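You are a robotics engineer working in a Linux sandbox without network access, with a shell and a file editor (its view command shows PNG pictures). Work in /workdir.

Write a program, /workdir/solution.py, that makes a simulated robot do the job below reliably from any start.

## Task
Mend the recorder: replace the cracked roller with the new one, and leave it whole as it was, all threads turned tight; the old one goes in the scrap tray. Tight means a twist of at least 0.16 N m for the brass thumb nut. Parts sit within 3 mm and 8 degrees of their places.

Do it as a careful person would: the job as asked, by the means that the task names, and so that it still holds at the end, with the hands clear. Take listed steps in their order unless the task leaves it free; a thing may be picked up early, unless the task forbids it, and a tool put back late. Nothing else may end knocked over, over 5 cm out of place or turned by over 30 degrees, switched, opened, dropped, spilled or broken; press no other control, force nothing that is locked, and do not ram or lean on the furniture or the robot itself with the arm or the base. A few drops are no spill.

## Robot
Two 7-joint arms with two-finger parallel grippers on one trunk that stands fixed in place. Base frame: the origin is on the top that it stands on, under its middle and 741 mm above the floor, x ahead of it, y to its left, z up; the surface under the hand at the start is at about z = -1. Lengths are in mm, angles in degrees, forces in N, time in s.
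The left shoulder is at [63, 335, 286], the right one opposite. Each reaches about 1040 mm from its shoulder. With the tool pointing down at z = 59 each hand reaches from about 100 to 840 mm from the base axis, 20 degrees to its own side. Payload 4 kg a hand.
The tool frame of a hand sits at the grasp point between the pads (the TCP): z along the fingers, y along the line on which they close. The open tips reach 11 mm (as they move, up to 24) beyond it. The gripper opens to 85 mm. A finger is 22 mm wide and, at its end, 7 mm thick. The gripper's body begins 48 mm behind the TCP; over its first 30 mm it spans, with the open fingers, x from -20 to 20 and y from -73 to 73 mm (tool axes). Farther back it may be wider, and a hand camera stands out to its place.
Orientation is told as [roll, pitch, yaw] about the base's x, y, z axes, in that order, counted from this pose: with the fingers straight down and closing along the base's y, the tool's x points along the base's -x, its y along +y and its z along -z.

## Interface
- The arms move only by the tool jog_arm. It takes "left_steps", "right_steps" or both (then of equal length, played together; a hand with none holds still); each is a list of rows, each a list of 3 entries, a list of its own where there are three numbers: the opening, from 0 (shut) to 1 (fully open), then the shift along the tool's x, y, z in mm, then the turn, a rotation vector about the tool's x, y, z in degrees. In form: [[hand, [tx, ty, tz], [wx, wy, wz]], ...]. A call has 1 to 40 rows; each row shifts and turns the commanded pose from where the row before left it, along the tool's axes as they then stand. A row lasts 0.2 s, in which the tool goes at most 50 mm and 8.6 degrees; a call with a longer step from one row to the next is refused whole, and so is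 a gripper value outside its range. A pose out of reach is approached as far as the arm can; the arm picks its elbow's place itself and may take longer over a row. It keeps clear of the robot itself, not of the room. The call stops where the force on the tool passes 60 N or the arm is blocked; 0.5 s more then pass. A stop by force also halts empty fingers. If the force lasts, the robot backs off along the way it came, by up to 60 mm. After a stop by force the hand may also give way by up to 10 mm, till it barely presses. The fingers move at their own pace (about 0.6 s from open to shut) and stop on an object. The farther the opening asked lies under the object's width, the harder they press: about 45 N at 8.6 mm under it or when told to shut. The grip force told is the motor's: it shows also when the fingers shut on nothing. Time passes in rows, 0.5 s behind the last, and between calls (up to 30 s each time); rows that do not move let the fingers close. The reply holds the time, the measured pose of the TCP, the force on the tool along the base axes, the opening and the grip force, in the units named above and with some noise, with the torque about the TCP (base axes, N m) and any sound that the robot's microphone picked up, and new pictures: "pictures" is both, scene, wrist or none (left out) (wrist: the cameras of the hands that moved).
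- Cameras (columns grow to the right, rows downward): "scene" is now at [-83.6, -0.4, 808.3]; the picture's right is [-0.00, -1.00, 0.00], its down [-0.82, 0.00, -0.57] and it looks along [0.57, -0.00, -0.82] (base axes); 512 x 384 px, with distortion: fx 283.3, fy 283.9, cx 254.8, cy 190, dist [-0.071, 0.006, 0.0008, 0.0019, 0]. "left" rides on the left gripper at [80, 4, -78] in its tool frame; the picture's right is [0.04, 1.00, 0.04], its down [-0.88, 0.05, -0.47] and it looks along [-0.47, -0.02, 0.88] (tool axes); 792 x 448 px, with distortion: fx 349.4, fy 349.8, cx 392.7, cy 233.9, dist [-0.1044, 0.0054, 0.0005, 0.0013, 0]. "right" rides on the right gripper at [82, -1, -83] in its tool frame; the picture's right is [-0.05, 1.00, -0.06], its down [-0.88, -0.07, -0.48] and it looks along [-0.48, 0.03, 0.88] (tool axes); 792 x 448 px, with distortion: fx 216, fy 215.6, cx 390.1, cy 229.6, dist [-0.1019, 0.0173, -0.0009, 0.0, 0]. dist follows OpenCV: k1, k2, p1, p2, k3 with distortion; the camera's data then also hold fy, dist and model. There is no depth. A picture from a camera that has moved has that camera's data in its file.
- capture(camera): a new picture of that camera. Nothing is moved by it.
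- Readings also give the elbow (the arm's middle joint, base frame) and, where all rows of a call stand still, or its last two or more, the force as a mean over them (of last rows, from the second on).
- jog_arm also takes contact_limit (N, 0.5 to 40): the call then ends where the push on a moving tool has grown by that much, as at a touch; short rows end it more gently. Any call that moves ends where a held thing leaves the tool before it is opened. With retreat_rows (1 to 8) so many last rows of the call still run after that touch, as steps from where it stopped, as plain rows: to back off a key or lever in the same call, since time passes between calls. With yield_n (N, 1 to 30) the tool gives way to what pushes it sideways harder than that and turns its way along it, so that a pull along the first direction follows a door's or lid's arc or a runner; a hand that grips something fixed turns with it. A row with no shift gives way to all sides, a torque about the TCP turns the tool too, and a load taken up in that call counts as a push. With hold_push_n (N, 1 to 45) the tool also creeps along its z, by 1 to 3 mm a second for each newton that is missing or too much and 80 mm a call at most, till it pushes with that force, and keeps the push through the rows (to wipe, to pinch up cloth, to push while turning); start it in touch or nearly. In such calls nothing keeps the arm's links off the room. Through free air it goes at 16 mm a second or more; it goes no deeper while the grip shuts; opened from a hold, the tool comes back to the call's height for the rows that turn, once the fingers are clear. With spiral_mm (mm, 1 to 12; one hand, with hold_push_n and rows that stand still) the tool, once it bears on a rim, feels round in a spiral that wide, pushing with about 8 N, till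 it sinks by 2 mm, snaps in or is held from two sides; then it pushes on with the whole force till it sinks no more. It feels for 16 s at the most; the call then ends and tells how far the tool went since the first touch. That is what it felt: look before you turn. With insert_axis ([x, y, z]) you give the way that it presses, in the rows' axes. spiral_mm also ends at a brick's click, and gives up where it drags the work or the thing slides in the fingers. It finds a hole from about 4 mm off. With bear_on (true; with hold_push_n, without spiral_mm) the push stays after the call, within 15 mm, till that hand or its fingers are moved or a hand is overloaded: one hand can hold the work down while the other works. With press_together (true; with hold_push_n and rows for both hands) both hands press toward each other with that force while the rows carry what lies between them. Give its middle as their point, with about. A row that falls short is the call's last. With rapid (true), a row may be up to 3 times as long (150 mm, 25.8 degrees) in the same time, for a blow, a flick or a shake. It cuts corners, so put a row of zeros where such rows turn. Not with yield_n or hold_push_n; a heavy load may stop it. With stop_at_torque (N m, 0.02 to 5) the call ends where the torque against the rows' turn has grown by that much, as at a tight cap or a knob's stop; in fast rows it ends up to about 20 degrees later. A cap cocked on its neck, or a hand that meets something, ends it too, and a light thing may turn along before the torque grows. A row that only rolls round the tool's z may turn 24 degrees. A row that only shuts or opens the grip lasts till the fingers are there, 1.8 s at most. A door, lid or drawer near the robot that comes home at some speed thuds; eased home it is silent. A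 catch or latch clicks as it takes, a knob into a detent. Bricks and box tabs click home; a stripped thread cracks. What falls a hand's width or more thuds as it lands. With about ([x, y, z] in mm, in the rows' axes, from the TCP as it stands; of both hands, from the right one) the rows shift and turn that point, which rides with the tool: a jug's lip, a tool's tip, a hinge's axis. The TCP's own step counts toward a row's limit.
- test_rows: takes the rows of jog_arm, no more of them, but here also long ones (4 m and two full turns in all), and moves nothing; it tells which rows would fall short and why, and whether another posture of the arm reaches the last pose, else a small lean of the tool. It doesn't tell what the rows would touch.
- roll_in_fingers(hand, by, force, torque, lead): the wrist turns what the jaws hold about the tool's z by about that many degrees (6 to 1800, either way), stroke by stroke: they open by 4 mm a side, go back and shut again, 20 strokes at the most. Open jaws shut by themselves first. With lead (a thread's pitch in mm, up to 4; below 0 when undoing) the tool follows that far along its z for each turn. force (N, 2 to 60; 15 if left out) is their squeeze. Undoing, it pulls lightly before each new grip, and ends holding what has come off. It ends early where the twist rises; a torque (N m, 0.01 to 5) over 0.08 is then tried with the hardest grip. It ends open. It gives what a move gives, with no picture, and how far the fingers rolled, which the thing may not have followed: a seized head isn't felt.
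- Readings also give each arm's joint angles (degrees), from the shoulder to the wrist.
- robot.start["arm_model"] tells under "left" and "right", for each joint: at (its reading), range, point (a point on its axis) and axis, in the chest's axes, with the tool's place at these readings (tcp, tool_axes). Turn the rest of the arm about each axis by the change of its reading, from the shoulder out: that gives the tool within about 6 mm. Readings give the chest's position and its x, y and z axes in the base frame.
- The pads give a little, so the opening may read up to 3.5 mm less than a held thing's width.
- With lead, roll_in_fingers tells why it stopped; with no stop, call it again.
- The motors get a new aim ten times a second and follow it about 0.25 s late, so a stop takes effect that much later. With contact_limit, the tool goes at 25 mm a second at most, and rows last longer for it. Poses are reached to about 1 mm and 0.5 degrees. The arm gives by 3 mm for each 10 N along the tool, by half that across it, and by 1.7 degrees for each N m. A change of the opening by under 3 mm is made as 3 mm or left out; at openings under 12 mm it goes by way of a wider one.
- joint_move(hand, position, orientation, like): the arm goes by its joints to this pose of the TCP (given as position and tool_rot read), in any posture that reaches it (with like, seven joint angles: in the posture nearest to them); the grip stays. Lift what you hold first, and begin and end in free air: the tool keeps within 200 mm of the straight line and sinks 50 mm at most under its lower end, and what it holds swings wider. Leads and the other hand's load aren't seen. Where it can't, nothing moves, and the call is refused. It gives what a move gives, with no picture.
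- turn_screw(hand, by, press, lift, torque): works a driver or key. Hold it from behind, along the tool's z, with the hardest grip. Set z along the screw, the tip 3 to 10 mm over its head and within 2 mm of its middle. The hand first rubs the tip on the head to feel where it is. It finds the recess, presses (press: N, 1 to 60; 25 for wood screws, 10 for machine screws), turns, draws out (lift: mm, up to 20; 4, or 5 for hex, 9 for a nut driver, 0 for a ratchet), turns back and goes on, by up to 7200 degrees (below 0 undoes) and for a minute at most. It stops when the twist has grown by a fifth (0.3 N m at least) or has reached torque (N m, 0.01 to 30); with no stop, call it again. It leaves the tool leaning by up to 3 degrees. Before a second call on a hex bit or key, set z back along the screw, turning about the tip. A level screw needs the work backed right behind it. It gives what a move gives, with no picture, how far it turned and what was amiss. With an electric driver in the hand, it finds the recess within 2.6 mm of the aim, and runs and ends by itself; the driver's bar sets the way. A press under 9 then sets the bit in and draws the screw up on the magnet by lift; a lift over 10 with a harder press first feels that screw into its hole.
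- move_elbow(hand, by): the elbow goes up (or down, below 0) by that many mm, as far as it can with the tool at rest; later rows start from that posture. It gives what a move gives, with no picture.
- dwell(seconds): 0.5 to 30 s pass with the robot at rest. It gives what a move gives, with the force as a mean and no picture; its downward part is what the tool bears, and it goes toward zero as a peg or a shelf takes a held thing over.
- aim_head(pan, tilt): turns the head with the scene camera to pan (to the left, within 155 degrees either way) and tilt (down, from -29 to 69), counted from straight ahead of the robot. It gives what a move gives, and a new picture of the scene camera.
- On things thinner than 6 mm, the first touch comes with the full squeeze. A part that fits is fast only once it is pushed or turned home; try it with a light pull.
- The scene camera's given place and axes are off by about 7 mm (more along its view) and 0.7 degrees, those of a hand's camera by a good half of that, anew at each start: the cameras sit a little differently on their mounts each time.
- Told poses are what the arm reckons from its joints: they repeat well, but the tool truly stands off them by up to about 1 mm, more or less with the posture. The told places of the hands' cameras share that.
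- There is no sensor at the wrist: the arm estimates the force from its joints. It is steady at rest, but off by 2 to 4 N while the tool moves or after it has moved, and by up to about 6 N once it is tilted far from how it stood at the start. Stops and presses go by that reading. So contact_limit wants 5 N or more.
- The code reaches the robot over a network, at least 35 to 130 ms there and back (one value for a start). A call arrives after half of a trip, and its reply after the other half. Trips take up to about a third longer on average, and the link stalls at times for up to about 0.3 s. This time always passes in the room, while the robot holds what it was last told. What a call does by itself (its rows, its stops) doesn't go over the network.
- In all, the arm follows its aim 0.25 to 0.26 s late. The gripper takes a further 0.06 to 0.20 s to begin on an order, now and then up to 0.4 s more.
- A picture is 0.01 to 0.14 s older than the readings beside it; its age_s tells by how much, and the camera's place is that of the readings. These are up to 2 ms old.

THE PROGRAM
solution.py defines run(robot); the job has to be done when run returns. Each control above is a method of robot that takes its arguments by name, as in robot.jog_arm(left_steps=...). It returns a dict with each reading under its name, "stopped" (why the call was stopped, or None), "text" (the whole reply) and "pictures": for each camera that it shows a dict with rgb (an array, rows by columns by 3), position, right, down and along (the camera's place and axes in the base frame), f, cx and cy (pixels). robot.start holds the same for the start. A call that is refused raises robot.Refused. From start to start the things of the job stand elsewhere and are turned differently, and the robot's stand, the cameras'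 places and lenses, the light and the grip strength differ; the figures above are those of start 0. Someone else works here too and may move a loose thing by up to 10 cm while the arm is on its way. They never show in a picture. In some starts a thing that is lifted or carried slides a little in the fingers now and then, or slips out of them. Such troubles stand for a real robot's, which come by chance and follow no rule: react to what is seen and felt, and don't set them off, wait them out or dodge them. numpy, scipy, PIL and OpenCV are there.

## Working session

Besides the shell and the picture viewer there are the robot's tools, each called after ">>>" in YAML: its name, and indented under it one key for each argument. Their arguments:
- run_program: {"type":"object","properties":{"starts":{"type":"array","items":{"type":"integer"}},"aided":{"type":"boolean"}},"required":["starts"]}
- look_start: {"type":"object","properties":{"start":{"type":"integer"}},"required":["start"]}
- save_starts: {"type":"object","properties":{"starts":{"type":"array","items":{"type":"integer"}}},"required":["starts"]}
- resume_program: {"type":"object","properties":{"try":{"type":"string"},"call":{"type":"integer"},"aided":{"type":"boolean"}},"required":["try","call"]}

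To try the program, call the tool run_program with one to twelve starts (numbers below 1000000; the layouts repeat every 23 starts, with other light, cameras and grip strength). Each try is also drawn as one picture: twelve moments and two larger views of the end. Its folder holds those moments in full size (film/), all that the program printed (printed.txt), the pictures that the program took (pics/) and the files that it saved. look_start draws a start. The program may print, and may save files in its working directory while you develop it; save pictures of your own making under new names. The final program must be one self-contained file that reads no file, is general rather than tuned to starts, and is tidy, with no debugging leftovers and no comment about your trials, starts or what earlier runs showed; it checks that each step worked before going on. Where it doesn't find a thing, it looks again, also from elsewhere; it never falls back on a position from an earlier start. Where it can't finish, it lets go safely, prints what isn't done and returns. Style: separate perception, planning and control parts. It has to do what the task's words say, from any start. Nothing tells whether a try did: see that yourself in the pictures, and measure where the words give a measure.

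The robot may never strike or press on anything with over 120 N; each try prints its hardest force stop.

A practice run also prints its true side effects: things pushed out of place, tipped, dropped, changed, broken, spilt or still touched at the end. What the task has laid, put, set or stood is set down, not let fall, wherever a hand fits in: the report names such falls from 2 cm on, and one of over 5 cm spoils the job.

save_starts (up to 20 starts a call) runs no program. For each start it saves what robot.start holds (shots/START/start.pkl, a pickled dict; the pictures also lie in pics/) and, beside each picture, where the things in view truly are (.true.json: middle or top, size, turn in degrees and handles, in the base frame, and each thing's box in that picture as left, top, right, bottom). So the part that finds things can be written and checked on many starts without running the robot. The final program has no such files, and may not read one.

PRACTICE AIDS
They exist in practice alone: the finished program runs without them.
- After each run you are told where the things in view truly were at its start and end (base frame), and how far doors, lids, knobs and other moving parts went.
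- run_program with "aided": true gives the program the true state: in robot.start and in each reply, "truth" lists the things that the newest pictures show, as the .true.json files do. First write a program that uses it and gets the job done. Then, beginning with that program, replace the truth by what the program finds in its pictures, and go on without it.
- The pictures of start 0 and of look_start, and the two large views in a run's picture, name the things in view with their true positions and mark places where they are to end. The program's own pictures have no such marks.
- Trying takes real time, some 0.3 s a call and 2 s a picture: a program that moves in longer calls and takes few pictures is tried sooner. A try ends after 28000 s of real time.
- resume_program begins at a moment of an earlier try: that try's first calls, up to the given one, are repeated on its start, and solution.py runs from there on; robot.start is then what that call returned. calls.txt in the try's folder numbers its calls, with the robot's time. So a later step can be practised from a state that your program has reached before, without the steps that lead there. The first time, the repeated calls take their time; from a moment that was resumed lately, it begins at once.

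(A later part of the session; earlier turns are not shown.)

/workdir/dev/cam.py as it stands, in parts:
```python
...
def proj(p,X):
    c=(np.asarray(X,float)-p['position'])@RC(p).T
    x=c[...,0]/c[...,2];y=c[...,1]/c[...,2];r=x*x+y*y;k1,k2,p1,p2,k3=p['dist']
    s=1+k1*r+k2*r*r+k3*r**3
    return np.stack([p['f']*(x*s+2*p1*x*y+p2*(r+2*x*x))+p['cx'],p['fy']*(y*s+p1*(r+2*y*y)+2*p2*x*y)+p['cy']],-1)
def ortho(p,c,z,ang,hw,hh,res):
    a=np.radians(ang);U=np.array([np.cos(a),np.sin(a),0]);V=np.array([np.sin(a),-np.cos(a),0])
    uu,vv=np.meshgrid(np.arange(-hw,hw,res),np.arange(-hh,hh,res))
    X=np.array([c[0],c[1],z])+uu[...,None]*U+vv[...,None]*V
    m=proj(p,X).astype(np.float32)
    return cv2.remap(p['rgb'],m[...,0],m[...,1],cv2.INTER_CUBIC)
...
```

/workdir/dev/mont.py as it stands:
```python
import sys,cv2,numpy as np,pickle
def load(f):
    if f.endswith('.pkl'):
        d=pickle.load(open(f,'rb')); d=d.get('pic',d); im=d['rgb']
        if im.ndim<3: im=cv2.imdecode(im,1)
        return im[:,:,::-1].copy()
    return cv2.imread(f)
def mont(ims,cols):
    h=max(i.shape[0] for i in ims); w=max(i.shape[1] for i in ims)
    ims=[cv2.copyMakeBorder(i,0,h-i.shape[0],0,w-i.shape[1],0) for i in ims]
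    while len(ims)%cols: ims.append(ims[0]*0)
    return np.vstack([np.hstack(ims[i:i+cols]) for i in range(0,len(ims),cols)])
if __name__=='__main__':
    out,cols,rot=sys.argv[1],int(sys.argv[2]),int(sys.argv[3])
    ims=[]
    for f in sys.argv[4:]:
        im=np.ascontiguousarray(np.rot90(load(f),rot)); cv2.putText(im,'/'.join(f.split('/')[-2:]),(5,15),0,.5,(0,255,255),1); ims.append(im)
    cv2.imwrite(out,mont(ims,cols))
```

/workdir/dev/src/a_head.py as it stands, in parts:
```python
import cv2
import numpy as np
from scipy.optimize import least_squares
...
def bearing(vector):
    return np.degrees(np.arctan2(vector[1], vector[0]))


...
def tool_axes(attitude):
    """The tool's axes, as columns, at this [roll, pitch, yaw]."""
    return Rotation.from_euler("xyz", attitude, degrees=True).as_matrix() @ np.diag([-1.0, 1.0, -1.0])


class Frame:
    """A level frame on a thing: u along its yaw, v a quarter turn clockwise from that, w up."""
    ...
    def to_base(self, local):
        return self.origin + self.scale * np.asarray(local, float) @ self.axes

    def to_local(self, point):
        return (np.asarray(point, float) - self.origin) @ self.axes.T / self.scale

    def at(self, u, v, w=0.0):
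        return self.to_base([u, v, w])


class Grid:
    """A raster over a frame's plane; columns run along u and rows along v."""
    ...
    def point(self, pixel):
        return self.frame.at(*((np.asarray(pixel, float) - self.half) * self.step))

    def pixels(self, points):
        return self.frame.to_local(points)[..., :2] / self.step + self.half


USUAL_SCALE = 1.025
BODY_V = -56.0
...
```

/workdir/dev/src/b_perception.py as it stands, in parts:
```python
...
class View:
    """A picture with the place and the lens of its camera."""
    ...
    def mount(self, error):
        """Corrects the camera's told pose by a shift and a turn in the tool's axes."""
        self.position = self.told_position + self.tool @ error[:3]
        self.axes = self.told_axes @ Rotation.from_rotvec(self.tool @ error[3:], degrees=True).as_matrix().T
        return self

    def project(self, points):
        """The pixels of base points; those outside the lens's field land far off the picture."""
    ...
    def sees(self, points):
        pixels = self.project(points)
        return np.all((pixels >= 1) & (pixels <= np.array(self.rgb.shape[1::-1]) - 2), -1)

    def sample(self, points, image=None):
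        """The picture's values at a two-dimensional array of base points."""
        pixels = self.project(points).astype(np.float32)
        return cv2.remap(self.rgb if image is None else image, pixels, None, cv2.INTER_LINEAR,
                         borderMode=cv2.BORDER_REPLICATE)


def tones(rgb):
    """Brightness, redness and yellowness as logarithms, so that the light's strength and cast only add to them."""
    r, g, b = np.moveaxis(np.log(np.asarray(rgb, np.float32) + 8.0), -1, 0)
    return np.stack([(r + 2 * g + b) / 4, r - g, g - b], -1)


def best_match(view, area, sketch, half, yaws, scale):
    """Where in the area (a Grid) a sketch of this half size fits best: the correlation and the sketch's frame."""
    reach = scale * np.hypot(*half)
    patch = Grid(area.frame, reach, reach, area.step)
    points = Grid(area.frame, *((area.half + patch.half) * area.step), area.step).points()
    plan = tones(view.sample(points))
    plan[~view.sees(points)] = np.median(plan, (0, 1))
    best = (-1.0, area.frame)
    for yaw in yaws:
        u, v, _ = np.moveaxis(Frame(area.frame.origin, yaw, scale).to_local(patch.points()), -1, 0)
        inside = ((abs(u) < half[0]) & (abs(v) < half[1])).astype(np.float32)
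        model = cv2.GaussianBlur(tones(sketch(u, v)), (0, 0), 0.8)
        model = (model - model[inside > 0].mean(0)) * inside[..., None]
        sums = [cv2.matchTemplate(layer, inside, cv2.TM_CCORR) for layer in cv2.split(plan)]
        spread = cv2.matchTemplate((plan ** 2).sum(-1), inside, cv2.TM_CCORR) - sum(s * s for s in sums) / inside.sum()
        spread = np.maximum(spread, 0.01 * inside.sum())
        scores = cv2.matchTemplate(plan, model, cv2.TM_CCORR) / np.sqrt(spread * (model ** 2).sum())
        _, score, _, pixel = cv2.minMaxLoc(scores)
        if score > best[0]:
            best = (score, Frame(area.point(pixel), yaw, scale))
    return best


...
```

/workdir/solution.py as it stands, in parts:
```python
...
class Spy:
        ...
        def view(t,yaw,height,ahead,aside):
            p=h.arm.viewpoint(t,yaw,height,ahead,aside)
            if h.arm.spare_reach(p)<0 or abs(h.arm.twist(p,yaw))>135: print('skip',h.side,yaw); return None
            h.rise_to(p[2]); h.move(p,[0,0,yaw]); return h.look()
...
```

View /workdir/tmp/m.png

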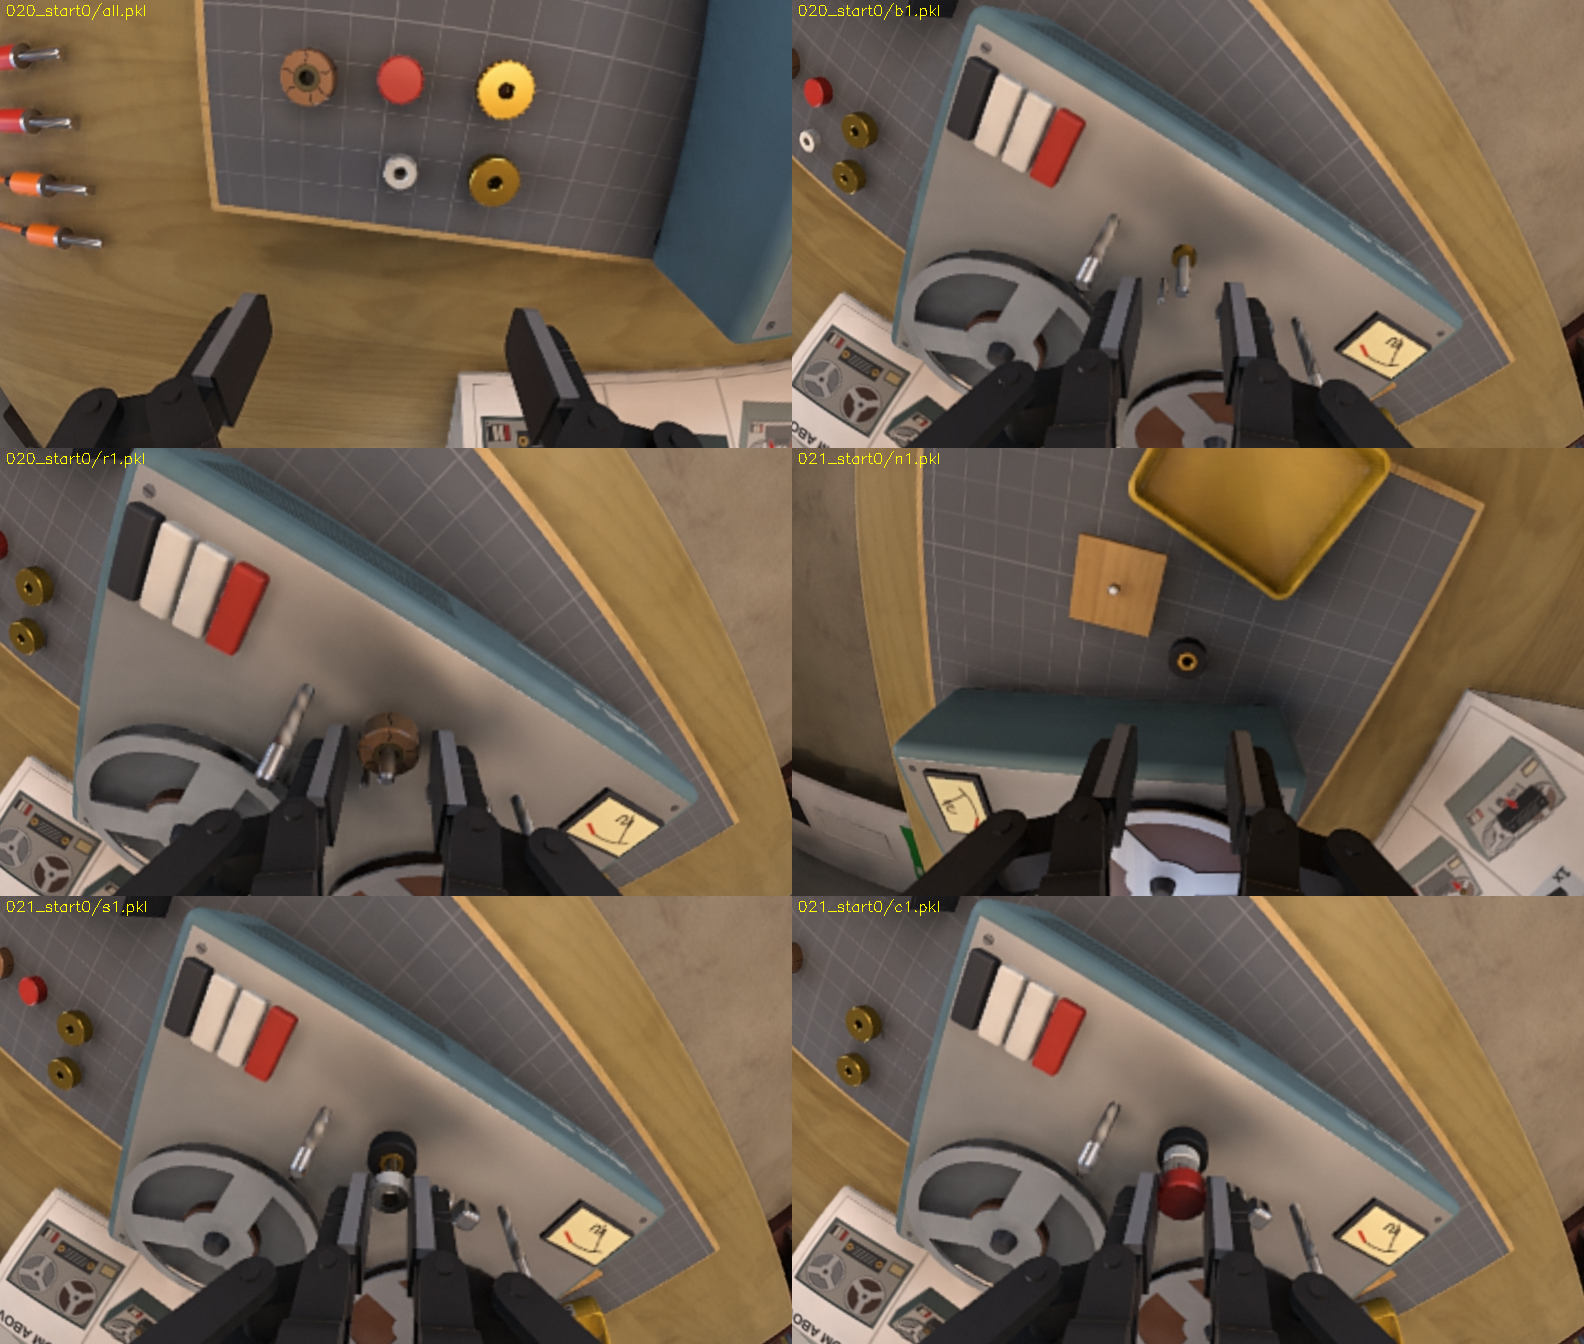

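```bash
cd /workdir && tail -45 runs/024_start0/printed.txt | cut -c1-260; ls runs/025_start0 runs/026_start0; tail -30 runs/025_start0/printed.txt | cut -c1-220
```

```text
cover left t 693.5 p [592.0, 239.3, 52.8] r [0.3, -0.1, 96.9] F [-1.1, 1.0, 2.0] T [-0.1, -0.1, 0.11] w 45.1 g 18.4 q7 59.3 
     T head cover [579.0, -16.0, 153.0] [131.0, 45.0, 39.0] 97.0 1 [133.0, 173.0]
    ["left joints allow a turn about the tool's z of: [150.0, -250.0]", "stopped in row 14 (left hand): the force on the tool changed by as much as was asked; the commanded pose now lies on the row's line, as far along as the tool got"]
cover down left t 705.8 p [579.2, -16.7, 123.1] r [0.2, 0.2, 96.8] F [0.1, -0.1, 0.3] T [0.02, -0.06, -0.02] w 45.1 g 18.6 q7 40.3 stopped in row 14 (left hand): the force on the tool changed by as muc
     T head cover [579.0, -16.0, 100.0] [131.0, 45.0, 39.0] 97.0 0 [80.0, 120.0]
     T head cover [579.0, -16.0, 100.0] [131.0, 45.0, 39.0] 97.0 0 [80.0, 120.0]
nut left t 714.9 p [481.0, 197.8, 37.5] r [0.3, 0.2, -179.8] F [-0.9, -1.2, 0.6] T [0.17, -0.11, -0.09] w 21.3 g 18.6 q7 -18.3 
     T brass thumb nut [442.0, 197.0, 16.0] [22.0, 21.0, 12.0] -30.0 0 [10.0, 22.0]
     T brass thumb nut [573.0, 35.0, 140.0] [22.0, 21.0, 12.0] 100.0 0 [134.0, 146.0]
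    ["left joints allow a turn about the tool's z of: [340.0, -70.0]", "stopped in row 14 (left hand): the force on the tool changed by as much as was asked; the commanded pose now lies on the row's line, as far along as the tool got"]
nut down left t 724.9 p [573.6, 35.8, 152.3] r [-0.2, -0.1, -80.0] F [0.3, 0.9, 0.3] T [-0.01, -0.04, 0.04] w 21.3 g 18.4 q7 -118.8 stopped in row 14 (left hand): the force on the tool changed by as muc
     T brass thumb nut [442.0, 197.0, 16.0] [22.0, 21.0, 12.0] -30.0 0 [10.0, 22.0]
     T brass thumb nut [574.0, 35.0, 131.0] [22.0, 21.0, 12.0] 100.0 0 [125.0, 137.0]
turn left t 728.0 p [573.7, 35.5, 151.9] r [0.0, 0.1, -172.2] F [0.1, 1.6, 3.5] T [0.16, 0.02, 0.07] w 21.3 g 18.2 q7 -37.8 
turn left t 731.0 p [573.4, 35.2, 151.7] r [-0.2, 0.3, 95.7] F [1.3, 0.3, 5.2] T [0.1, -0.06, 0.02] w 21.3 g 18.1 q7 43.4 
turn left t 734.2 p [573.1, 35.2, 151.3] r [-0.3, -0.3, 3.8] F [1.4, 1.7, 4.6] T [-0.05, -0.09, 0.07] w 21.3 g 18.0 q7 125.1 
     T brass thumb nut [442.0, 197.0, 16.0] [22.0, 21.0, 12.0] -30.0 0 [10.0, 22.0]
     T brass thumb nut [573.0, 35.0, 130.0] [22.0, 21.0, 12.0] -176.0 0 [124.0, 136.0]
pull left t 735.6 p [573.1, 35.2, 151.4] r [-0.2, -0.2, 3.9] F [5.3, -1.3, -9.7] T [-0.11, -0.24, 0.04] w 21.3 g 18.0 q7 125.2 
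relax left t 736.6 p [573.1, 35.2, 151.3] r [-0.2, -0.3, 3.9] F [2.8, 0.6, -0.4] T [-0.02, -0.12, 0.04] w 21.3 g 18.1 q7 125.1 
    ['fingers rolled: 940.0', 'strokes: 6']
roll left t 807.4 p [573.2, 35.9, 148.9] r [-0.6, 0.2, -36.8] F [-0.8, -0.3, 1.2] T [0.02, -0.05, 0.0] w 32.5 g 0.1 q7 164.3 
     T brass thumb nut [442.0, 197.0, 16.0] [22.0, 21.0, 12.0] -30.0 0 [10.0, 22.0]
     T brass thumb nut [573.0, 35.0, 128.0] [22.0, 21.0, 12.0] -37.0 0 [122.0, 134.0]
    ['fingers rolled: 733.0', 'strokes: 7', 'stopped: the twist at the wrist rose to the torque asked for']
roll left t 881.7 p [573.4, 35.3, 147.3] r [0.5, 0.5, 115.4] F [-0.1, -1.1, 0.0] T [0.01, -0.11, -0.1] w 32.5 g 0.1 q7 29.6 the twist at the wrist rose to the torque asked for
     T brass thumb nut [441.0, 197.0, 16.0] [22.0, 21.0, 12.0] -30.0 0 [10.0, 22.0]
     T brass thumb nut [573.0, 35.0, 126.0] [22.0, 21.0, 12.0] -65.0 0 [120.0, 132.0]
runs/025_start0:
calls.txt
film
film.png
pics
printed.txt
solution.py

runs/026_start0:
calls.txt
film
film.png
pics
printed.txt
solution.py
-117.9 0.02 [-1.0, 0.8, 1.0] 
-121.7 0.12 [-1.0, 1.0, 0.2] 
-125.9 0.12 [-0.7, 0.9, 0.0] 
-129.5 0.21 [-1.1, 1.2, 0.2] 
-133.4 0.1 [-0.6, 0.7, 1.5] 
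-137.3 0.27 [0.4, 0.8, 0.2] [-65.0]
-141.4 0.41 [0.1, 0.7, 0.1] 
-145.1 0.34 [0.5, -0.8, 0.5] 
-149.2 0.55 [-0.1, 0.0, 0.7] 
-153.2 0.53 [0.3, -0.8, 0.3] 
-157.2 0.49 [-0.1, -0.3, -0.1] 
-161.4 0.38 [0.1, -0.7, 0.3] [-79.0]
-165.3 0.33 [0.2, 0.1, 0.6] 
-169.5 0.16 [-0.1, 1.3, 1.2] 
-173.4 0.27 [-0.1, 0.7, 1.3] 
-177.5 0.2 [0.5, 1.0, 0.1] 
178.1 0.14 [0.2, 0.1, 0.8] 
174.2 0.09 [-0.1, 1.3, 1.1] [-80.0]
170.8 0.44 [0.7, 0.7, 0.7] 
166.8 0.57 [0.6, 0.6, 0.4] 
162.9 0.35 [1.7, 0.3, 0.1] 
158.4 0.49 [1.3, 0.5, 0.7] 
154.5 0.36 [1.1, 0.4, 0.8] 
150.6 0.16 [1.1, 0.5, 1.0] [-81.0]
146.4 0.27 [0.1, 0.8, 0.7] 
142.1 0.12 [0.7, 0.7, 0.4] 
138.3 0.01 [0.2, 1.0, 0.4] 
134.6 0.27 [-0.9, 0.0, 1.2] 
130.6 0.34 [-0.4, 0.5, 1.2] 
126.9 0.48 [0.1, 0.1, 0.7] [-82.0]
```

```bash
cd /workdir && python - <<'E'
import pickle,glob,numpy as np
for d in sorted(glob.glob('runs/027_start*')):
    first={}
    for f in sorted(glob.glob(d+'/v*.pkl')):
        for t in pickle.load(open(f,'rb'))['truth'] or []:
            if 'centre' not in t or t['name'] in('brass thumb nut',) or 'plug' in t['name']: continue
            c=np.array(t['centre'])
            if t['name'] in first and np.linalg.norm(c-first[t['name']])>2: print(f,t['name'],first[t['name']],c)
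            first[t['name']]=c
E
cat dev/lib0.py | head -80; sed -n '/^def run/,$p' runs/023_start0/solution.py;  sed -n '/^def run/,$p' runs/019_start0/solution.py
```

```text
import numpy as np, cv2, pickle, time
from scipy.spatial.transform import Rotation as Rot
R0=np.diag([-1.,1.,-1.])
def rpy2R(r): return Rot.from_euler('xyz',r,degrees=True).as_matrix()@R0
class Arm:
    def __init__(s,robot,side,st):
        s.r=robot; s.side=side; s.st=st; s.open=min(1,st['last'][side+'_grip_width']/85)
    @property
    def last(s): return s.st['last']
    def upd(s,rep):
        s.st['last']={**s.st['last'],**rep}; return rep
    @property
    def p(s): return np.array(s.last[s.side+'_position'],float)
    @property
    def R(s): return rpy2R(s.last[s.side+'_tool_rot'])
    def show(s,tag=''):
        l=s.last; print(tag,s.side,'t',l['time_s'],'p',l[s.side+'_position'],'r',l[s.side+'_tool_rot'],'F',l[s.side+'_wrist_force'],'T',l[s.side+'_torque'],'w',l[s.side+'_grip_width'],'g',l[s.side+'_grasp_force'],'q7',l[s.side+'_joint angles'][6],(l['stopped'] or '')[:70])
    def jog(s,rows,**k):
        return s.upd(s.r.jog_arm(**{s.side+'_steps':rows},**k))
    def go(s,p,rpy=None,width=None,step=40,**k):
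        if width is not None: s.open=width/85
        r0=np.array(s.last[s.side+'_tool_rot'],float); r1=r0.copy() if rpy is None else np.array(rpy,float)
        p=np.array(p,float); d=p-s.p
        sh=np.array([63,335 if s.side=='left' else -335])
        az=lambda q: np.degrees(np.arctan2(q[1]-sh[1],q[0]-sh[0]))
        q7=(1 if s.side=='left' else -1)*s.last[s.side+'_joint angles'][6]+az(p)-az(s.p)
        dy=(r1[2]-r0[2]+180)%360-180
        dy=min((dy,dy+360,dy-360),key=lambda v:abs(q7-v)+0.01*abs(v))
        r1[2]=r0[2]+dy
        n=int(max(1,np.ceil(np.linalg.norm(d)/step),np.ceil(np.linalg.norm(r1-r0)/7.5)))
        rows=[]
        for i in range(n):
            Ri=rpy2R(r0+(r1-r0)*i/n); Rj=rpy2R(r0+(r1-r0)*(i+1)/n)
            rows.append([s.open,(Ri.T@d/n).tolist(),Rot.from_matrix(Ri.T@Rj).as_rotvec(degrees=True).tolist()])
        for i in range(0,n,40):
            rep=s.jog(rows[i:i+40],**k)
            if 'out of reach' in rep['text']: brief(rep); raise RuntimeError('reach')
            if rep['stopped']: break
        return rep
    def grip(s,width):
        s.open=width/85
        return s.jog([[s.open,[0,0,0],[0,0,0]]]*2)
    def cap(s,name=None):
        rep=s.r.capture(camera=s.side); p=rep['pictures'][s.side]
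        if name: pickle.dump({'pic':p,'truth':rep.get('truth'),'p':s.p,'R':s.R},open(name+'.pkl','wb'))
        return rep
def things(rep,name): return [t for t in rep['truth'] if t['name']==name]
def brief(rep):
    print('   ',[l for l in rep['text'].split('\n') if not l.startswith(('left_','right_','chest','head','time'))])
def tr(rep,*names):
    for t in rep['truth']:
        if any(n in t['name'] for n in names): print('     T',t['name'],t.get('centre'),t.get('size'),t.get('yaw'),t.get('tilt'),t.get('foot_top_z'))
def run(robot):
    st={'last':robot.start}
    L=Arm(robot,'left',st); Rr=Arm(robot,'right',st)
    Y=[0,0,217]; S=[579.3,0.3]; L.open=0
    Z=[[0,0,0],[0,0,0]]
    L.jog([[0,[0,0,-16],[0,0,0]]]); L.go([*S,140],Y); L.show('back'); tr(L.cap('c2'),'cap','spacer','new')
    snd(L.go([*S,128],Y,step=0.7,contact_limit=6)); L.show('down'); tr(L.cap('c3'),'cap','spacer','new')
    if L.p[2]>135:
        brief(L.jog([[L.open,*Z]]*5,hold_push_n=4,spiral_mm=2)); L.show('spiral'); tr(L.cap('c3'),'cap','spacer','new')
    tot=np.zeros(3)
    for i in range(12):
        F=np.array(L.last['left_wrist_force'])
        d=np.array([F[0]*0.4-1.2,F[1]*0.4+0.75,-4]); tot+=d
        r=L.jog([[0,(L.R.T@d/2).tolist(),[0,0,0]]]*2); L.show('push'); snd(r)
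        if L.last['left_wrist_force'][2]>44: break
    tr(L.cap('c4'),'cap','spacer','new')
    L.jog([[0,(L.R.T@-tot/4).tolist(),[0,0,0]]]*4); L.show('back')
    for i in range(4):
        snd(L.jog([[0,(L.R.T@[0.9,-0.6,3]).tolist(),[0,0,0]]])); L.show('pull')
    L.jog([[0,(L.R.T@[-3.6,2.4,-12]).tolist(),[0,0,0]]]); L.show('relaxed')
    L.grip(28); L.go([*S,190],Y); tr(L.cap('c5'),'cap','spacer','new','cover','nut')
def run(robot):
    st={'last':robot.start}
    L=Arm(robot,'left',st); Rr=Arm(robot,'right',st)
    S=[578.7,0]; Y=[0,35,97]; z=rpy2R(Y)[:,2]
    L.go([*S,260],width=30)
    L.upd(robot.joint_move(hand='left',position=[578,10,240],orientation=Y,like=[-20,45,-65,95,20,60,50])); L.show(); print(L.last['left_joint angles'],L.last['left_elbow'])
    Rr.upd(robot.joint_move(hand='right',position=[450,-300,380],orientation=[0,0,-90],like=[5,20,0,75,0,85,85]))
    G=np.array([*S,109])-18.5*z
    L.go(G+[0,0,50],Y); L.cap('t0'); L.go(G,Y,step=4,contact_limit=8); L.show('at'); L.go(G,Y,contact_limit=8); L.show('at'); print(L.last['left_joint angles'],L.last['left_elbow']); L.cap('t1')
    U=np.array([-.122,.993,0]); V=np.array([.993,.122,0]); C=np.array([579,-16.5,80])
    H=[30,0,-38]; T=C-14*U-34*V+[0,0,24]
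    Rr.go(T+[-60,-80,130],H,width=0); Rr.go(T+[0,0,40],H,step=10,contact_limit=8); Rr.show(); Rr.go(T+[0,0,-3],H,step=1.5,contact_limit=7); Rr.show('touch'); Rr.cap('h0')
    for i in range(6):
        F=np.array(Rr.last['right_wrist_force']); d=(F-[0,0,35])*[.1,.1,.15]; d=np.clip(d,-2.5,2.5)
        Rr.jog([[0,(Rr.R.T@d).tolist(),[0,0,0]]]); Rr.show('press')
    L.grip(0); L.show('cap'); z0=L.p[2]
    up=(L.R.T@[0,0,1.]).tolist()
    for i in range(10):
        rep=L.jog([[0,up,[0,0,0]]]*2); L.show('pull'); print(rep['right_wrist_force'])
        if L.p[2]>z0+4: brief(rep); break
    tr(L.cap('t2'),'cap','tape','board')
```

```bash
cd /workdir && python - <<'E'
import json,glob,numpy as np
for s in range(23):
    T=json.load(open(glob.glob(f'shots/{s}/pics/*scene.true.json')[0]))
    T=T['things'] if isinstance(T,dict) else T
    g=lambda n:[t for t in T if t['name']==n]
    c=g('head cover')[0]; a=np.radians(c['yaw']); U=np.array([np.cos(a),np.sin(a)]); V=np.array([np.sin(a),-np.cos(a)])
    loc=lambda t:np.round([(np.array(t['centre'][:2])-c['centre'][:2])@w for w in(U,V)]).astype(int).tolist()
    print(s,c['centre'][:2],c['yaw'],c['size'][0],[ (t['size'][0],t['size'][2],loc(t)) for t in g('new roller')],[(t['size'],loc(t)) for t in g('scrap tray')],[(t['size'][:2],loc(t),t['yaw']-c['yaw']) for t in g('recorder project board')])
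E
python - <<'E'
import sys; sys.path.insert(0,'/workdir/dev')
from cam import *
import os; os.chdir('/workdir')
ims=[]
for f in ['runs/020_start0/all.pkl','runs/020_start0/b1.pkl','runs/021_start0/n0.pkl','runs/021_start0/n1.pkl','runs/021_start0/n2.pkl','runs/021_start0/n3.pkl','runs/021_start0/s0.pkl','runs/021_start0/c0.pkl']:
    d=pickle.load(open(f,'rb'))
    for t in d['truth']:
        if any(n in t['name'] for n in('roller','nut')):
            c=np.array([*t['centre'][:2],t['foot_top_z'][1]]); px=proj(d['pic'],c)
            if 10<px[0]<780 and 10<px[1]<440 and np.linalg.norm(c-d['pic']['position'])<300: ims.append(ortho(d['pic'],c,c[2],90,24,24,0.25)[:,:,::-1])
from mont import mont
cv2.imwrite('tmp/m.png',mont(ims,7))
E
```

```text
0 [579.0, -16.0] 97.0 131.0 [(22.0, 11.0, [-170, -103])] [([93.0, 80.0, 21.0], [-266, -129])] [([656.0, 300.0], [22, -42], -12.0)]
1 [550.0, 172.0] 86.0 131.0 [(23.0, 11.0, [-94, 81])] [([93.0, 82.0, 23.0], [-321, -1])] [([657.0, 300.0], [-7, -41], 0.0)]
2 [546.0, 39.0] 95.0 137.0 [(23.0, 12.0, [-226, -54])] [([97.0, 85.0, 23.0], [-209, -160])] [([683.0, 312.0], [14, -35], -8.0)]
3 [576.0, 57.0] 103.0 132.0 [(23.0, 11.0, [-244, -67])] [([99.0, 78.0, 23.0], [-239, -162])] [([658.0, 301.0], [-23, -41], -11.0)]
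4 [564.0, -94.0] 86.0 136.0 [(23.0, 12.0, [-190, 16])] [([106.0, 84.0, 21.0], [-274, -126])] [([682.0, 312.0], [-17, -39], 2.0)]
5 [561.0, 0.0] 84.0 131.0 [(22.0, 11.0, [-169, -40])] [([96.0, 86.0, 24.0], [-217, -133])] [([656.0, 300.0], [-2, -49], 3.0)]
6 [558.0, -38.0] 79.0 132.0 [(23.0, 11.0, [-25, 93])] [([97.0, 84.0, 21.0], [-304, 12])] [([659.0, 301.0], [-6, -33], 6.0)]
7 [548.0, 161.0] 102.0 136.0 [(23.0, 12.0, [-309, -21])] [([97.0, 82.0, 22.0], [-256, -160])] [([680.0, 311.0], [-17, -52], -6.0)]
8 [569.0, 24.0] 85.0 130.0 [] [([102.0, 75.0, 22.0], [-227, -107])] [([648.0, 296.0], [7, -53], 7.0)]
9 [570.0, 32.0] 90.0 130.0 [(22.0, 11.0, [-225, -43])] [([102.0, 86.0, 22.0], [-215, 89])] [([649.0, 297.0], [15, -33], 1.0)]
10 [572.0, -14.0] 85.0 134.0 [(23.0, 11.0, [-288, 21])] [([97.0, 79.0, 20.0], [-221, -119])] [([669.0, 306.0], [-6, -56], 3.0)]
11 [566.0, -30.0] 86.0 136.0 [(23.0, 12.0, [-173, 8])] [([98.0, 81.0, 21.0], [-274, -112])] [([682.0, 312.0], [5, -53], 0.0)]
12 [572.0, -1.0] 83.0 138.0 [(24.0, 12.0, [-251, -15])] [([104.0, 79.0, 22.0], [-227, -106])] []
13 [552.0, 78.0] 94.0 130.0 [(22.0, 11.0, [-235, 59])] [([99.0, 80.0, 21.0], [-337, 31])] [([648.0, 296.0], [-17, -36], 1.0)]
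14 [544.0, 76.0] 109.0 132.0 [(23.0, 11.0, [-182, -81])] [([103.0, 87.0, 20.0], [-291, -115])] [([660.0, 302.0], [12, -49], -12.0)]
15 [517.0, -5.0] 87.0 135.0 [(23.0, 12.0, [-80, 121])] [([95.0, 82.0, 21.0], [-218, -71])] [([675.0, 309.0], [4, -17], 1.0)]
16 [540.0, -42.0] 87.0 139.0 [(24.0, 12.0, [-286, 38])] [([107.0, 82.0, 21.0], [-264, -83])] [([695.0, 318.0], [-12, -25], 6.0)]
17 [571.0, -54.0] 90.0 133.0 [(23.0, 11.0, [-176, 33])] [([102.0, 81.0, 22.0], [-212, -158])] [([665.0, 304.0], [13, -50], -4.0)]
18 [610.0, 156.0] 86.0 136.0 [] [([99.0, 74.0, 21.0], [-310, -83])] []
19 [575.0, 143.0] 78.0 134.0 [(23.0, 11.0, [-205, 97])] [([100.0, 77.0, 22.0], [-301, 36])] []
20 [537.0, -73.0] 79.0 135.0 [(23.0, 12.0, [-168, 80])] [([101.0, 75.0, 21.0], [-271, -75])] [([677.0, 310.0], [2, -29], 6.0)]
21 [534.0, -48.0] 95.0 137.0 [(24.0, 12.0, [-184, 73])] [([96.0, 83.0, 22.0], [-257, -124])] [([686.0, 314.0], [19, -25], -7.0)]
22 [568.0, -49.0] 75.0 139.0 [] [([93.0, 83.0, 21.0], [-243, -106])] [([693.0, 317.0], [-4, -49], 11.0)]
```

View /workdir/tmp/m.png

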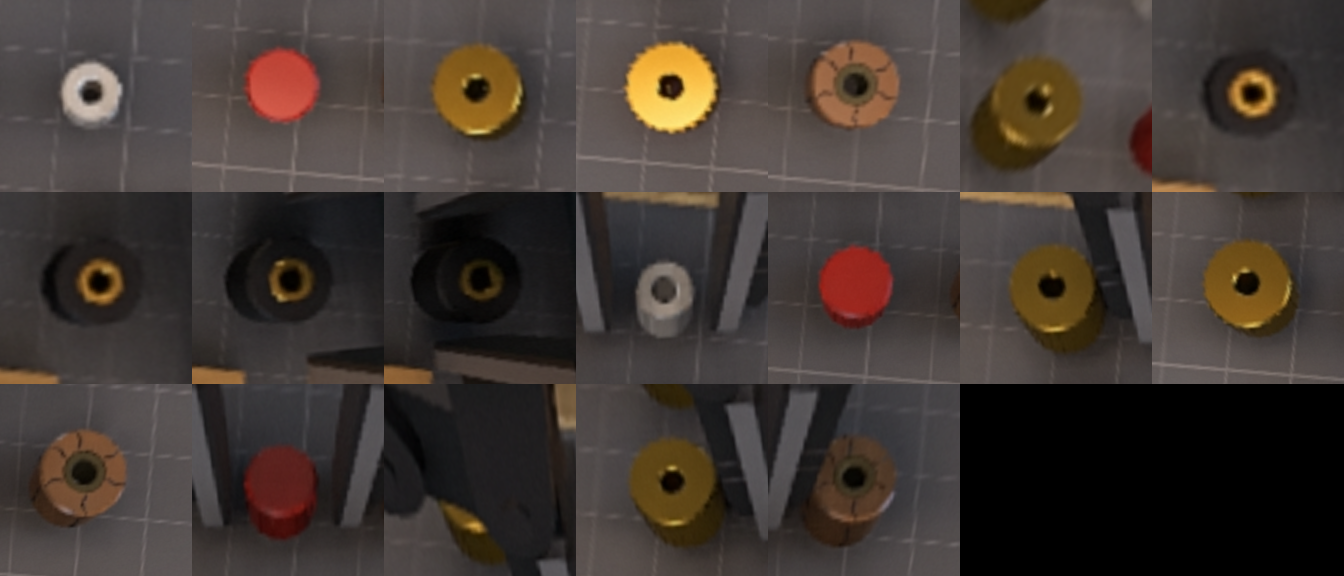

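```bash
cd /workdir && python - <<'E'
s=open('dev/src/a_head.py').read()
s=s[:s.index('USUAL_SCALE = 1.025')]
s=s.replace("import cv2\n","from typing import NamedTuple\n\nimport cv2\n",1)
s+='''class Part(NamedTuple):
    """A small round part: its measures, its colours, and how far the fingertips go down its side."""
    name: str
    radius: float
    height: float
    depth: float
    colour: tuple
    hub_colour: tuple
    bore: float = 3.0


NUT = Part("brass nut", 10.9, 12.0, 9.0, (150, 108, 32), (150, 108, 32))
CAP = Part("cap", 9.3, 10.1, 7.5, (165, 42, 38), (165, 42, 38), bore=0.0)
SPACER = Part("spacer", 7.3, 7.5, 5.5, (175, 168, 160), (175, 168, 160))
OLD_ROLLER = Part("cracked roller", 11.2, 11.2, 8.5, (140, 92, 62), (88, 76, 48))
NEW_ROLLER = Part("new roller", 11.2, 11.2, 8.5, (45, 42, 42), (150, 110, 45))
HUB_RADIUS = 5.7
MAT_COLOUR, TRAY_COLOUR, WOOD_COLOUR = (92, 90, 92), (185, 140, 35), (190, 135, 75)

FULL_OPENING = 85.0
USUAL_SCALE = 1.025
BODY_V = -56.0
STRIPE_END, STRIPE_PITCH = 35.75, 7.5
STRIPE_CORNERS = np.array([[a * STRIPE_END, b * 1.5 * STRIPE_PITCH, 0] for a in (-1, 1) for b in (-1, 1)])


'''
open('dev/src/a_head.py','w').write(s)

s=open('dev/src/b_perception.py').read()
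s=s[:s.index('def best_match')]
s+='''def matches(view, area, sketch, half, yaws, scale, least):
    """The frames within an area (a Grid) at which a sketch of this half size fits the picture, best first."""
    reach = scale * np.hypot(*half)
    patch = Grid(area.frame, reach, reach, area.step)
    points = Grid(area.frame, *((area.half + patch.half) * area.step), area.step).points()
    plan = tones(view.sample(points))
    plan[~view.sees(points)] = np.median(plan, (0, 1))
    layers = []
    for yaw in yaws:
        u, v, _ = np.moveaxis(Frame(area.frame.origin, yaw, scale).to_local(patch.points()), -1, 0)
        inside = ((abs(u) < half[0]) & (abs(v) < half[1])).astype(np.float32)
        model = cv2.GaussianBlur(tones(sketch(u, v)), (0, 0), 0.8)
        model = (model - model[inside > 0].mean(0)) * inside[..., None]
        sums = [cv2.matchTemplate(layer, inside, cv2.TM_CCORR) for layer in cv2.split(plan)]
        spread = cv2.matchTemplate((plan ** 2).sum(-1), inside, cv2.TM_CCORR) - sum(s * s for s in sums) / inside.sum()
        energy = (model ** 2).sum()
        layers.append(cv2.matchTemplate(plan, model, cv2.TM_CCORR) / np.sqrt(np.maximum(spread, 0.3 * energy) * energy))
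    scores, turns = np.max(layers, 0), np.argmax(layers, 0)
    for _ in range(12):
        _, score, _, pixel = cv2.minMaxLoc(scores)
        if score < least:
            return
        DEBUG['score'] = score  #DEV
        yield Frame(area.point(pixel), yaws[turns[pixel[::-1]]], scale)
        cv2.circle(scores, pixel, int(min(half) / area.step), -1, -1)


def canvas(u, colour):
    return np.full(u.shape + (3,), colour, np.float32)


def sketch_recorder(u, v):
    sketch = canvas(u, (100, 100, 105))
    sketch[(abs(u) < 132) & (abs(v) < 100)] = (190, 185, 180)
    for middle, colour in ((70, (160, 160, 160)), (-70, (160, 140, 130))):
        reel = np.hypot(u - middle, v + 43)
        sketch[reel < 50], sketch[reel < 20], sketch[reel < 7] = colour, 200, 70
    for left, right, colour in ((-128, -84, (215, 190, 135)), (78, 90, (160, 55, 45)), (115, 127, 60)):
        sketch[(u > left) & (u < right) & (abs(v - 69) < 15)] = colour
    sketch[(abs(u) < 66) & (abs(v - 55) < 27)] = 50
    sketch[(abs(u) < 35) & (abs(v - 55) < 12)] = 80
    return sketch


def stripes(u, v, blur):
    """How much of each point the cover's four stripes take up, when seen with this blur."""
    def band(x, half):
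        return (np.tanh((x + half) / blur) - np.tanh((x - half) / blur)) / 2
    return band(u, STRIPE_END) * sum(band(v - k * STRIPE_PITCH, 1.1) for k in (-1.5, -0.5, 0.5, 1.5))


def sketch_cover(u, v):
    return canvas(u, 55) + 100 * stripes(u, v, 0.8)[..., None]


def find_recorder(view, area):
    """The recorder's rough frame within an area at about its deck's height, or None."""
    for body in matches(view, area, sketch_recorder, (150, 115), range(0, 360, 4), USUAL_SCALE, 0.5):
        return Frame(body.at(0, -BODY_V, 30), body.yaw, body.scale)


def find_stripes(view, guess, radius, turn):
    """The corners of the cover's striped field, within a radius and a turn of a guess of its frame, or None."""
    yaws = guess.yaw + np.arange(-turn, turn + 1, 3)
    area = Grid(Frame(guess.origin), radius, radius, 1)
    rough = next(matches(view, area, sketch_cover, (41, 19), yaws, guess.scale, 0.45), None)
    if rough is None:
        return None
    field = Grid(rough, STRIPE_END + 4, 17, 0.5)
    light = view.sample(field.points()).min(-1).ravel()
    u, v = field.u.ravel(), field.v.ravel()

    def warp(p):
        return np.eye(2) + p[2:6].reshape(2, 2) / 30

    def misfit(p):
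        pattern = stripes(*warp(p) @ [u - p[0], v - p[1]], p[6])
        terms = np.column_stack([pattern, pattern * u, pattern * u * u, pattern * v, np.ones_like(u), u, v])
        return terms @ np.linalg.lstsq(terms, light, rcond=None)[0] - light

    fit = least_squares(misfit, [0, 0, 0, 0, 0, 0, 1.5], max_nfev=40)
    DEBUG['var'] = fit.fun.var() / light.var()  #DEV
    if fit.fun.var() > 0.25 * light.var() or not view.sees(field.points()).all():
        return None
    corners = np.linalg.solve(warp(fit.x), STRIPE_CORNERS[:, :2].T).T + fit.x[:2]
    return rough.to_base(np.c_[corners, np.zeros(4)])


def find_cover(view, guess, radius, turn):
    """The cover's frame, at the height and the scale of the guess, or None."""
    corners = find_stripes(view, guess, radius, turn)
    if corners is not None:
        return Frame(corners.mean(0), bearing(corners[2:].mean(0) - corners[:2].mean(0)), guess.scale)


def calibrate(views, guess, doubt):
    """A hand camera's mounting error, the cover's frame and the number of views that agree on them.

    doubt tells by how much the guess of the frame may be off in x, y, z, yaw and scale."""
    prior = best = np.r_[np.zeros(6), guess.origin, guess.yaw, guess.scale]
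    spread = np.r_[4, 4, 4, 0.5, 0.5, 0.5, doubt]

    def offsets(p):
        corners = Frame(p[6:9], *p[9:]).to_base(STRIPE_CORNERS)
        return np.reshape([view.mount(p[:6]).project(corners) - pixels for view, pixels in sightings], (-1, 8))

    for radius in (20, 5):
        found = [find_stripes(view.mount(best[:6]), Frame(best[6:9], *best[9:]), radius, 3) for view in views]
        sightings = [(view, view.project(corners)) for view, corners in zip(views, found) if corners is not None]
        best = least_squares(lambda p: np.r_[offsets(p).ravel(), 0.3 * (p - prior) / spread], best,
                             loss="soft_l1", f_scale=0.6).x
    DEBUG['off'] = abs(offsets(best)).max(1)  #DEV
    return best[:6], Frame(best[6:9], *best[9:]), int(np.sum(abs(offsets(best)).max(1) < 2))


class Patch:
    """The piece of a picture around a round part, explained as face, hub, bore, side and ground."""

    def __init__(self, view, part, top, scale):
        self.part, self.scale, self.height = part, scale, top[2]
        grid = Grid(Frame(top), part.radius + 16, part.radius + 16, 0.5)
        points = grid.points()
        self.spots = points[..., :2]
        self.slopes = (points - view.position)[..., :2] / (view.position[2] - top[2])
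        near = self.distances(top)[1] < part.radius + 3.5
        self.spots, self.slopes, self.rgb = self.spots[near], self.slopes[near], view.sample(points)[near]
        self.ramps = np.column_stack([grid.u[near], grid.v[near]])
        self.blur = 0.1 + 1.2 * np.linalg.norm(top - view.position) / view.focal[0]
        self.whole = view.sees(points[near]).all()

    def distances(self, top):
        """How far each ray is from the part's axis: at its top, at the nearest, and at its foot."""
        upper = (self.spots + self.slopes * (self.height - top[2]) - top[:2]) / self.scale
        run = self.slopes * self.part.height
        share = np.clip(-(upper * run).sum(-1) / ((run * run).sum(-1) + 1e-6), 0, 1)
        return [np.linalg.norm(x, axis=-1) for x in (upper, upper + share[..., None] * run, upper + run)]

    def explain(self, top):
        """The colours of face, hub and ground with the part's top here, and the share of the patch left unexplained."""
        upper, nearest, lower = self.distances(top)
        bore, hub, face, body = [(1 + np.tanh(x / self.blur)) / 2 for x in (
            self.part.bore - upper, HUB_RADIUS - upper, self.part.radius - upper, self.part.radius - nearest)]
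        ground = 1 - body
        shadow = ground * np.exp(-np.maximum(lower - self.part.radius, 0) / 3)
        terms = np.column_stack([face - hub, hub - bore, ground, bore, shadow, body - face,
                                 *(x[:, None] * self.ramps for x in (face, body - face, ground))])
        colours = np.linalg.solve(terms.T @ terms + 0.1 * np.eye(terms.shape[1]), terms.T @ self.rgb)
        return colours[:3].clip(0), (terms @ colours - self.rgb).ravel() / np.linalg.norm(self.rgb - self.rgb.mean(0))

    def shows_part(self, top):
        colours, rest = self.explain(top)
        face, hub, ground = tones(colours) - tones([self.part.colour, self.part.hub_colour, MAT_COLOUR])
        DEBUG['part'] = (face, hub, ground, rest @ rest)  #DEV
        return bool(self.whole and rest @ rest < 0.3 and np.all(abs(face) < [0.8, 0.4, 0.45])
                    and np.all(abs(hub - face) < [0.7, 0.3, 0.5]))


def fit_part(views, part, top, scale):
    """The middle of the top of a part that stands near this guess, or None. One view keeps the guessed height."""
    count = min(len(views) + 1, 3)
    for _ in range(2):
        patches = [Patch(view, part, top, scale) for view in views]
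        fit = least_squares(lambda d: np.concatenate([p.explain(top + np.r_[d, 0][:3])[1] for p in patches]),
                            np.zeros(count), bounds=(-8, 8), diff_step=1e-3, xtol=1e-3, max_nfev=20)
        top = top + np.r_[fit.x, 0][:3]
    return top if all(patch.shows_part(top) for patch in patches) else None


def find_parts(view, part, area, scale):
    """The tops of all parts of this kind that stand in an area at the height of their tops."""
    def sketch(u, v):
        drawing, reach = canvas(u, MAT_COLOUR), np.hypot(u, v)
        for radius, colour in ((part.radius, part.colour), (HUB_RADIUS, part.hub_colour), (part.bore, 40)):
            drawing[reach < radius] = colour
        return drawing

    for rough in matches(view, area, sketch, (part.radius + 3,) * 2, [90], scale, 0.4):
        top = fit_part([view], part, rough.origin, scale)
        if top is not None:
            yield top


'''
open('dev/src/b_perception.py','w').write(s)
E
cat > dev/env.py <<'E'
import os,glob,pickle,sys,time
os.chdir('/workdir'); sys.path.insert(0,'/workdir/dev')
DEBUG={}
for _f in sorted(glob.glob('/workdir/dev/src/*.py')): exec(compile(open(_f).read(),_f,'exec'))
from mont import mont
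np.set_printoptions(precision=2,suppress=True,linewidth=200)
def load(f):
    d=pickle.load(open(f,'rb')); p=dict(d['pic'])
    if p['rgb'].ndim<3: p['rgb']=cv2.imdecode(p['rgb'],1)
    tool=d['R'] if 'R' in d else tool_axes(d['rot']) if d.get('rot') is not None else np.eye(3)
    v=View(p,tool); v.truth=d['truth'] or []; v.file=f; v.d=d
    if d.get('mount') is not None: v.mount(d['mount'])
    return v
def true(v,name): return [t for t in v.truth if t['name']==name]
def crop(v,c,half=24,step=0.25,yaw=90):
    return np.ascontiguousarray(v.sample(Grid(Frame(c,yaw),half,half,step).points())[:,:,::-1].clip(0,255).astype(np.uint8))
TN={NUT:'brass thumb nut',CAP:'roller cap',SPACER:'roller spacer',OLD_ROLLER:'cracked roller',NEW_ROLLER:'new roller'}
E
cat > tmp/t1.py <<'E'
exec(open('/workdir/dev/env.py').read())
M={}
for d in sorted(glob.glob('runs/027_start*')):
    rec=None
    for side in('left','right'):
        V=[load(f) for f in sorted(glob.glob(d+f'/v*_{side}.pkl'))][1:]
        t=true(V[0],'head cover')[0]
        V=[v for v in V if v.position[2]-t['foot_top_z'][1]<152 or v is V[0]]
        g=Frame([*t['centre'][:2],t['foot_top_z'][1]],t['yaw'],1.025) if rec is None else rec
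        t0=time.time()
        m,rec,n=calibrate(V,g,[20,20,0.1,5,0.1] if side=='left' else [1,1,0.1,0.3,0.002])
        M[d,side]=(m,rec)
        print(d[-7:],side[0],int(V[0].focal[0]),n,len(V),m,rec.origin-[*t['centre'][:2],t['foot_top_z'][1]],round(rec.scale*131.1,1),t['size'][0],DEBUG['off'].max().round(1),round(time.time()-t0,1))
pickle.dump({k:(m,f.origin,f.yaw,f.scale) for k,(m,f) in M.items()},open('tmp/M.pkl','wb'))
E
python tmp/t1.py
```

```text
_start1 l 212 6 6 [ 0.29 -1.03  6.59  0.46  0.09 -0.09] [0.17 0.47 0.  ] 131.1 131.0 0.2 3.8
_start1 r 178 2 2 [-0.46  2.22  0.07  0.11 -0.03 -0.27] [ 0.36 -0.04  0.  ] 131.1 131.0 0.1 1.2
start12 l 247 8 8 [ 3.8   0.16  4.9   0.1  -0.4   0.38] [-0.03  0.16  0.  ] 137.7 138.0 0.4 6.4
start12 r 241 7 7 [ 0.37 -2.43 -2.7   0.11  0.06  0.  ] [-0.18  0.2   0.  ] 137.8 138.0 0.4 4.1
start14 l 218 10 10 [  2.16  -1.59 -12.06   0.04  -0.38  -0.1 ] [ 0.07  0.58 -0.  ] 131.7 132.0 0.8 6.8
start14 r 216 7 8 [-3.94 -0.2   5.99 -0.34 -0.41 -0.38] [ 0.26  0.23 -0.  ] 131.8 132.0 2.1 5.6
start16 l 260 9 9 [-3.52  0.82  8.    0.27  0.   -0.11] [-0.47 -0.78  0.  ] 138.8 139.0 0.7 10.2
start16 r 245 6 6 [ 9.05  3.37 -1.99 -0.2  -0.84 -0.44] [-0.41 -1.13  0.  ] 138.7 139.0 0.7 3.6
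start18 l 215 8 9 [ 1.14  1.27  0.19  0.16 -0.23  0.25] [ 0.17 -0.56 -0.  ] 135.8 136.0 4.0 6.9
start18 r 220 2 2 [-2.25  2.23 -1.19 -0.1   0.39  0.19] [ 0.09 -0.33 -0.  ] 135.8 136.0 0.3 1.0
_start2 l 226 9 9 [-1.5   0.56  2.16  0.13 -0.33 -0.28] [-0.11  0.2   0.  ] 136.7 137.0 0.8 4.7
_start2 r 257 7 8 [-4.99  2.34 -1.   -0.3  -0.18  0.06] [-0.33  0.15 -0.  ] 136.4 137.0 1.0 5.2
start22 l 237 9 9 [-0.49  6.44  3.65 -0.36  0.19  0.03] [-0.51 -0.22 -0.  ] 138.6 139.0 0.6 7.4
start22 r 233 4 4 [-1.6   0.79  5.88  0.07 -0.18  0.24] [0.91 0.1  0.  ] 138.5 139.0 0.7 2.5
_start3 l 258 10 10 [ 0.    0.49 -5.55 -0.1  -0.34 -0.1 ] [ 0.03  0.75 -0.  ] 131.6 132.0 1.1 5.8
_start3 r 241 7 8 [-2.29 -0.77  2.04 -0.68  0.05 -0.32] [-0.69  0.79 -0.  ] 131.6 132.0 14.6 6.6
_start4 l 243 8 8 [ 0.61 -0.95  0.34 -0.39 -0.11 -0.19] [-0.62 -0.09  0.  ] 136.4 136.0 1.7 5.4
_start4 r 219 10 10 [-0.74  1.8  -0.74 -0.18 -0.05 -0.17] [-0.16 -0.22 -0.  ] 136.2 136.0 1.6 6.3
_start5 l 210 2 2 [ 0.08 -0.17 -7.2  -0.51 -0.16 -0.1 ] [-0.59 -4.74 -0.  ] 129.8 131.0 0.2 0.9
_start5 r 202 8 9 [ 0.98  0.85  0.98 -0.61 -0.23  0.45] [ 0.23  0.9  -0.  ] 130.9 131.0 2.9 6.3
_start8 l 174 6 6 [-4.5   0.84  2.05 -0.21 -0.34  0.14] [0.31 0.06 0.  ] 129.8 130.0 0.6 3.8
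_start8 r 242 9 9 [ 1.94 -3.03 -8.    0.04 -0.41  0.27] [ 0.63 -0.69 -0.  ] 129.8 130.0 0.6 4.7
_start9 l 231 6 7 [ 1.04  1.11 -6.23 -0.54 -0.94 -0.6 ] [-0.36 -0.11 -0.  ] 129.3 130.0 2.2 5.1
_start9 r 261 8 8 [-0.98  0.49  2.74  0.11 -0.48  0.23] [-0.29  0.   -0.  ] 129.6 130.0 0.6 5.2
```

```bash
cd /workdir && cat > tmp/t2.py <<'E'
exec(open('/workdir/dev/env.py').read())
M=pickle.load(open('tmp/M.pkl','rb'))
ims=[]
for d,side in (('runs/027_start3','right'),('runs/027_start18','left'),('runs/027_start5','right'),('runs/027_start14','right'),('runs/027_start4','left'),('runs/027_start9','left')):
    m,*F=M[d,side]; F=Frame(*F)
    for f in sorted(glob.glob(d+f'/v*_{side}.pkl'))[1:11]:
        v=load(f).mount(m); c=find_stripes(v,F,5,3)
        if c is None: continue
        e=abs(v.project(c)-v.project(F.to_base(STRIPE_CORNERS))).max()
        if e>1.2:
            g=Grid(F,50,28,0.25); im=v.sample(g.points())[:,:,::-1].astype(np.uint8).copy()
            for p in g.pixels(c): cv2.circle(im,tuple(int(x) for x in p),3,(0,255,0),1)
            cv2.putText(im,f[9:]+' %.1f %.2f'%(e,DEBUG['var']),(3,12),0,.45,(0,255,255)); ims.append(im)
cv2.imwrite('tmp/m.png',mont(ims,3))
E
python tmp/t2.py
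```

```text
(no output)
```

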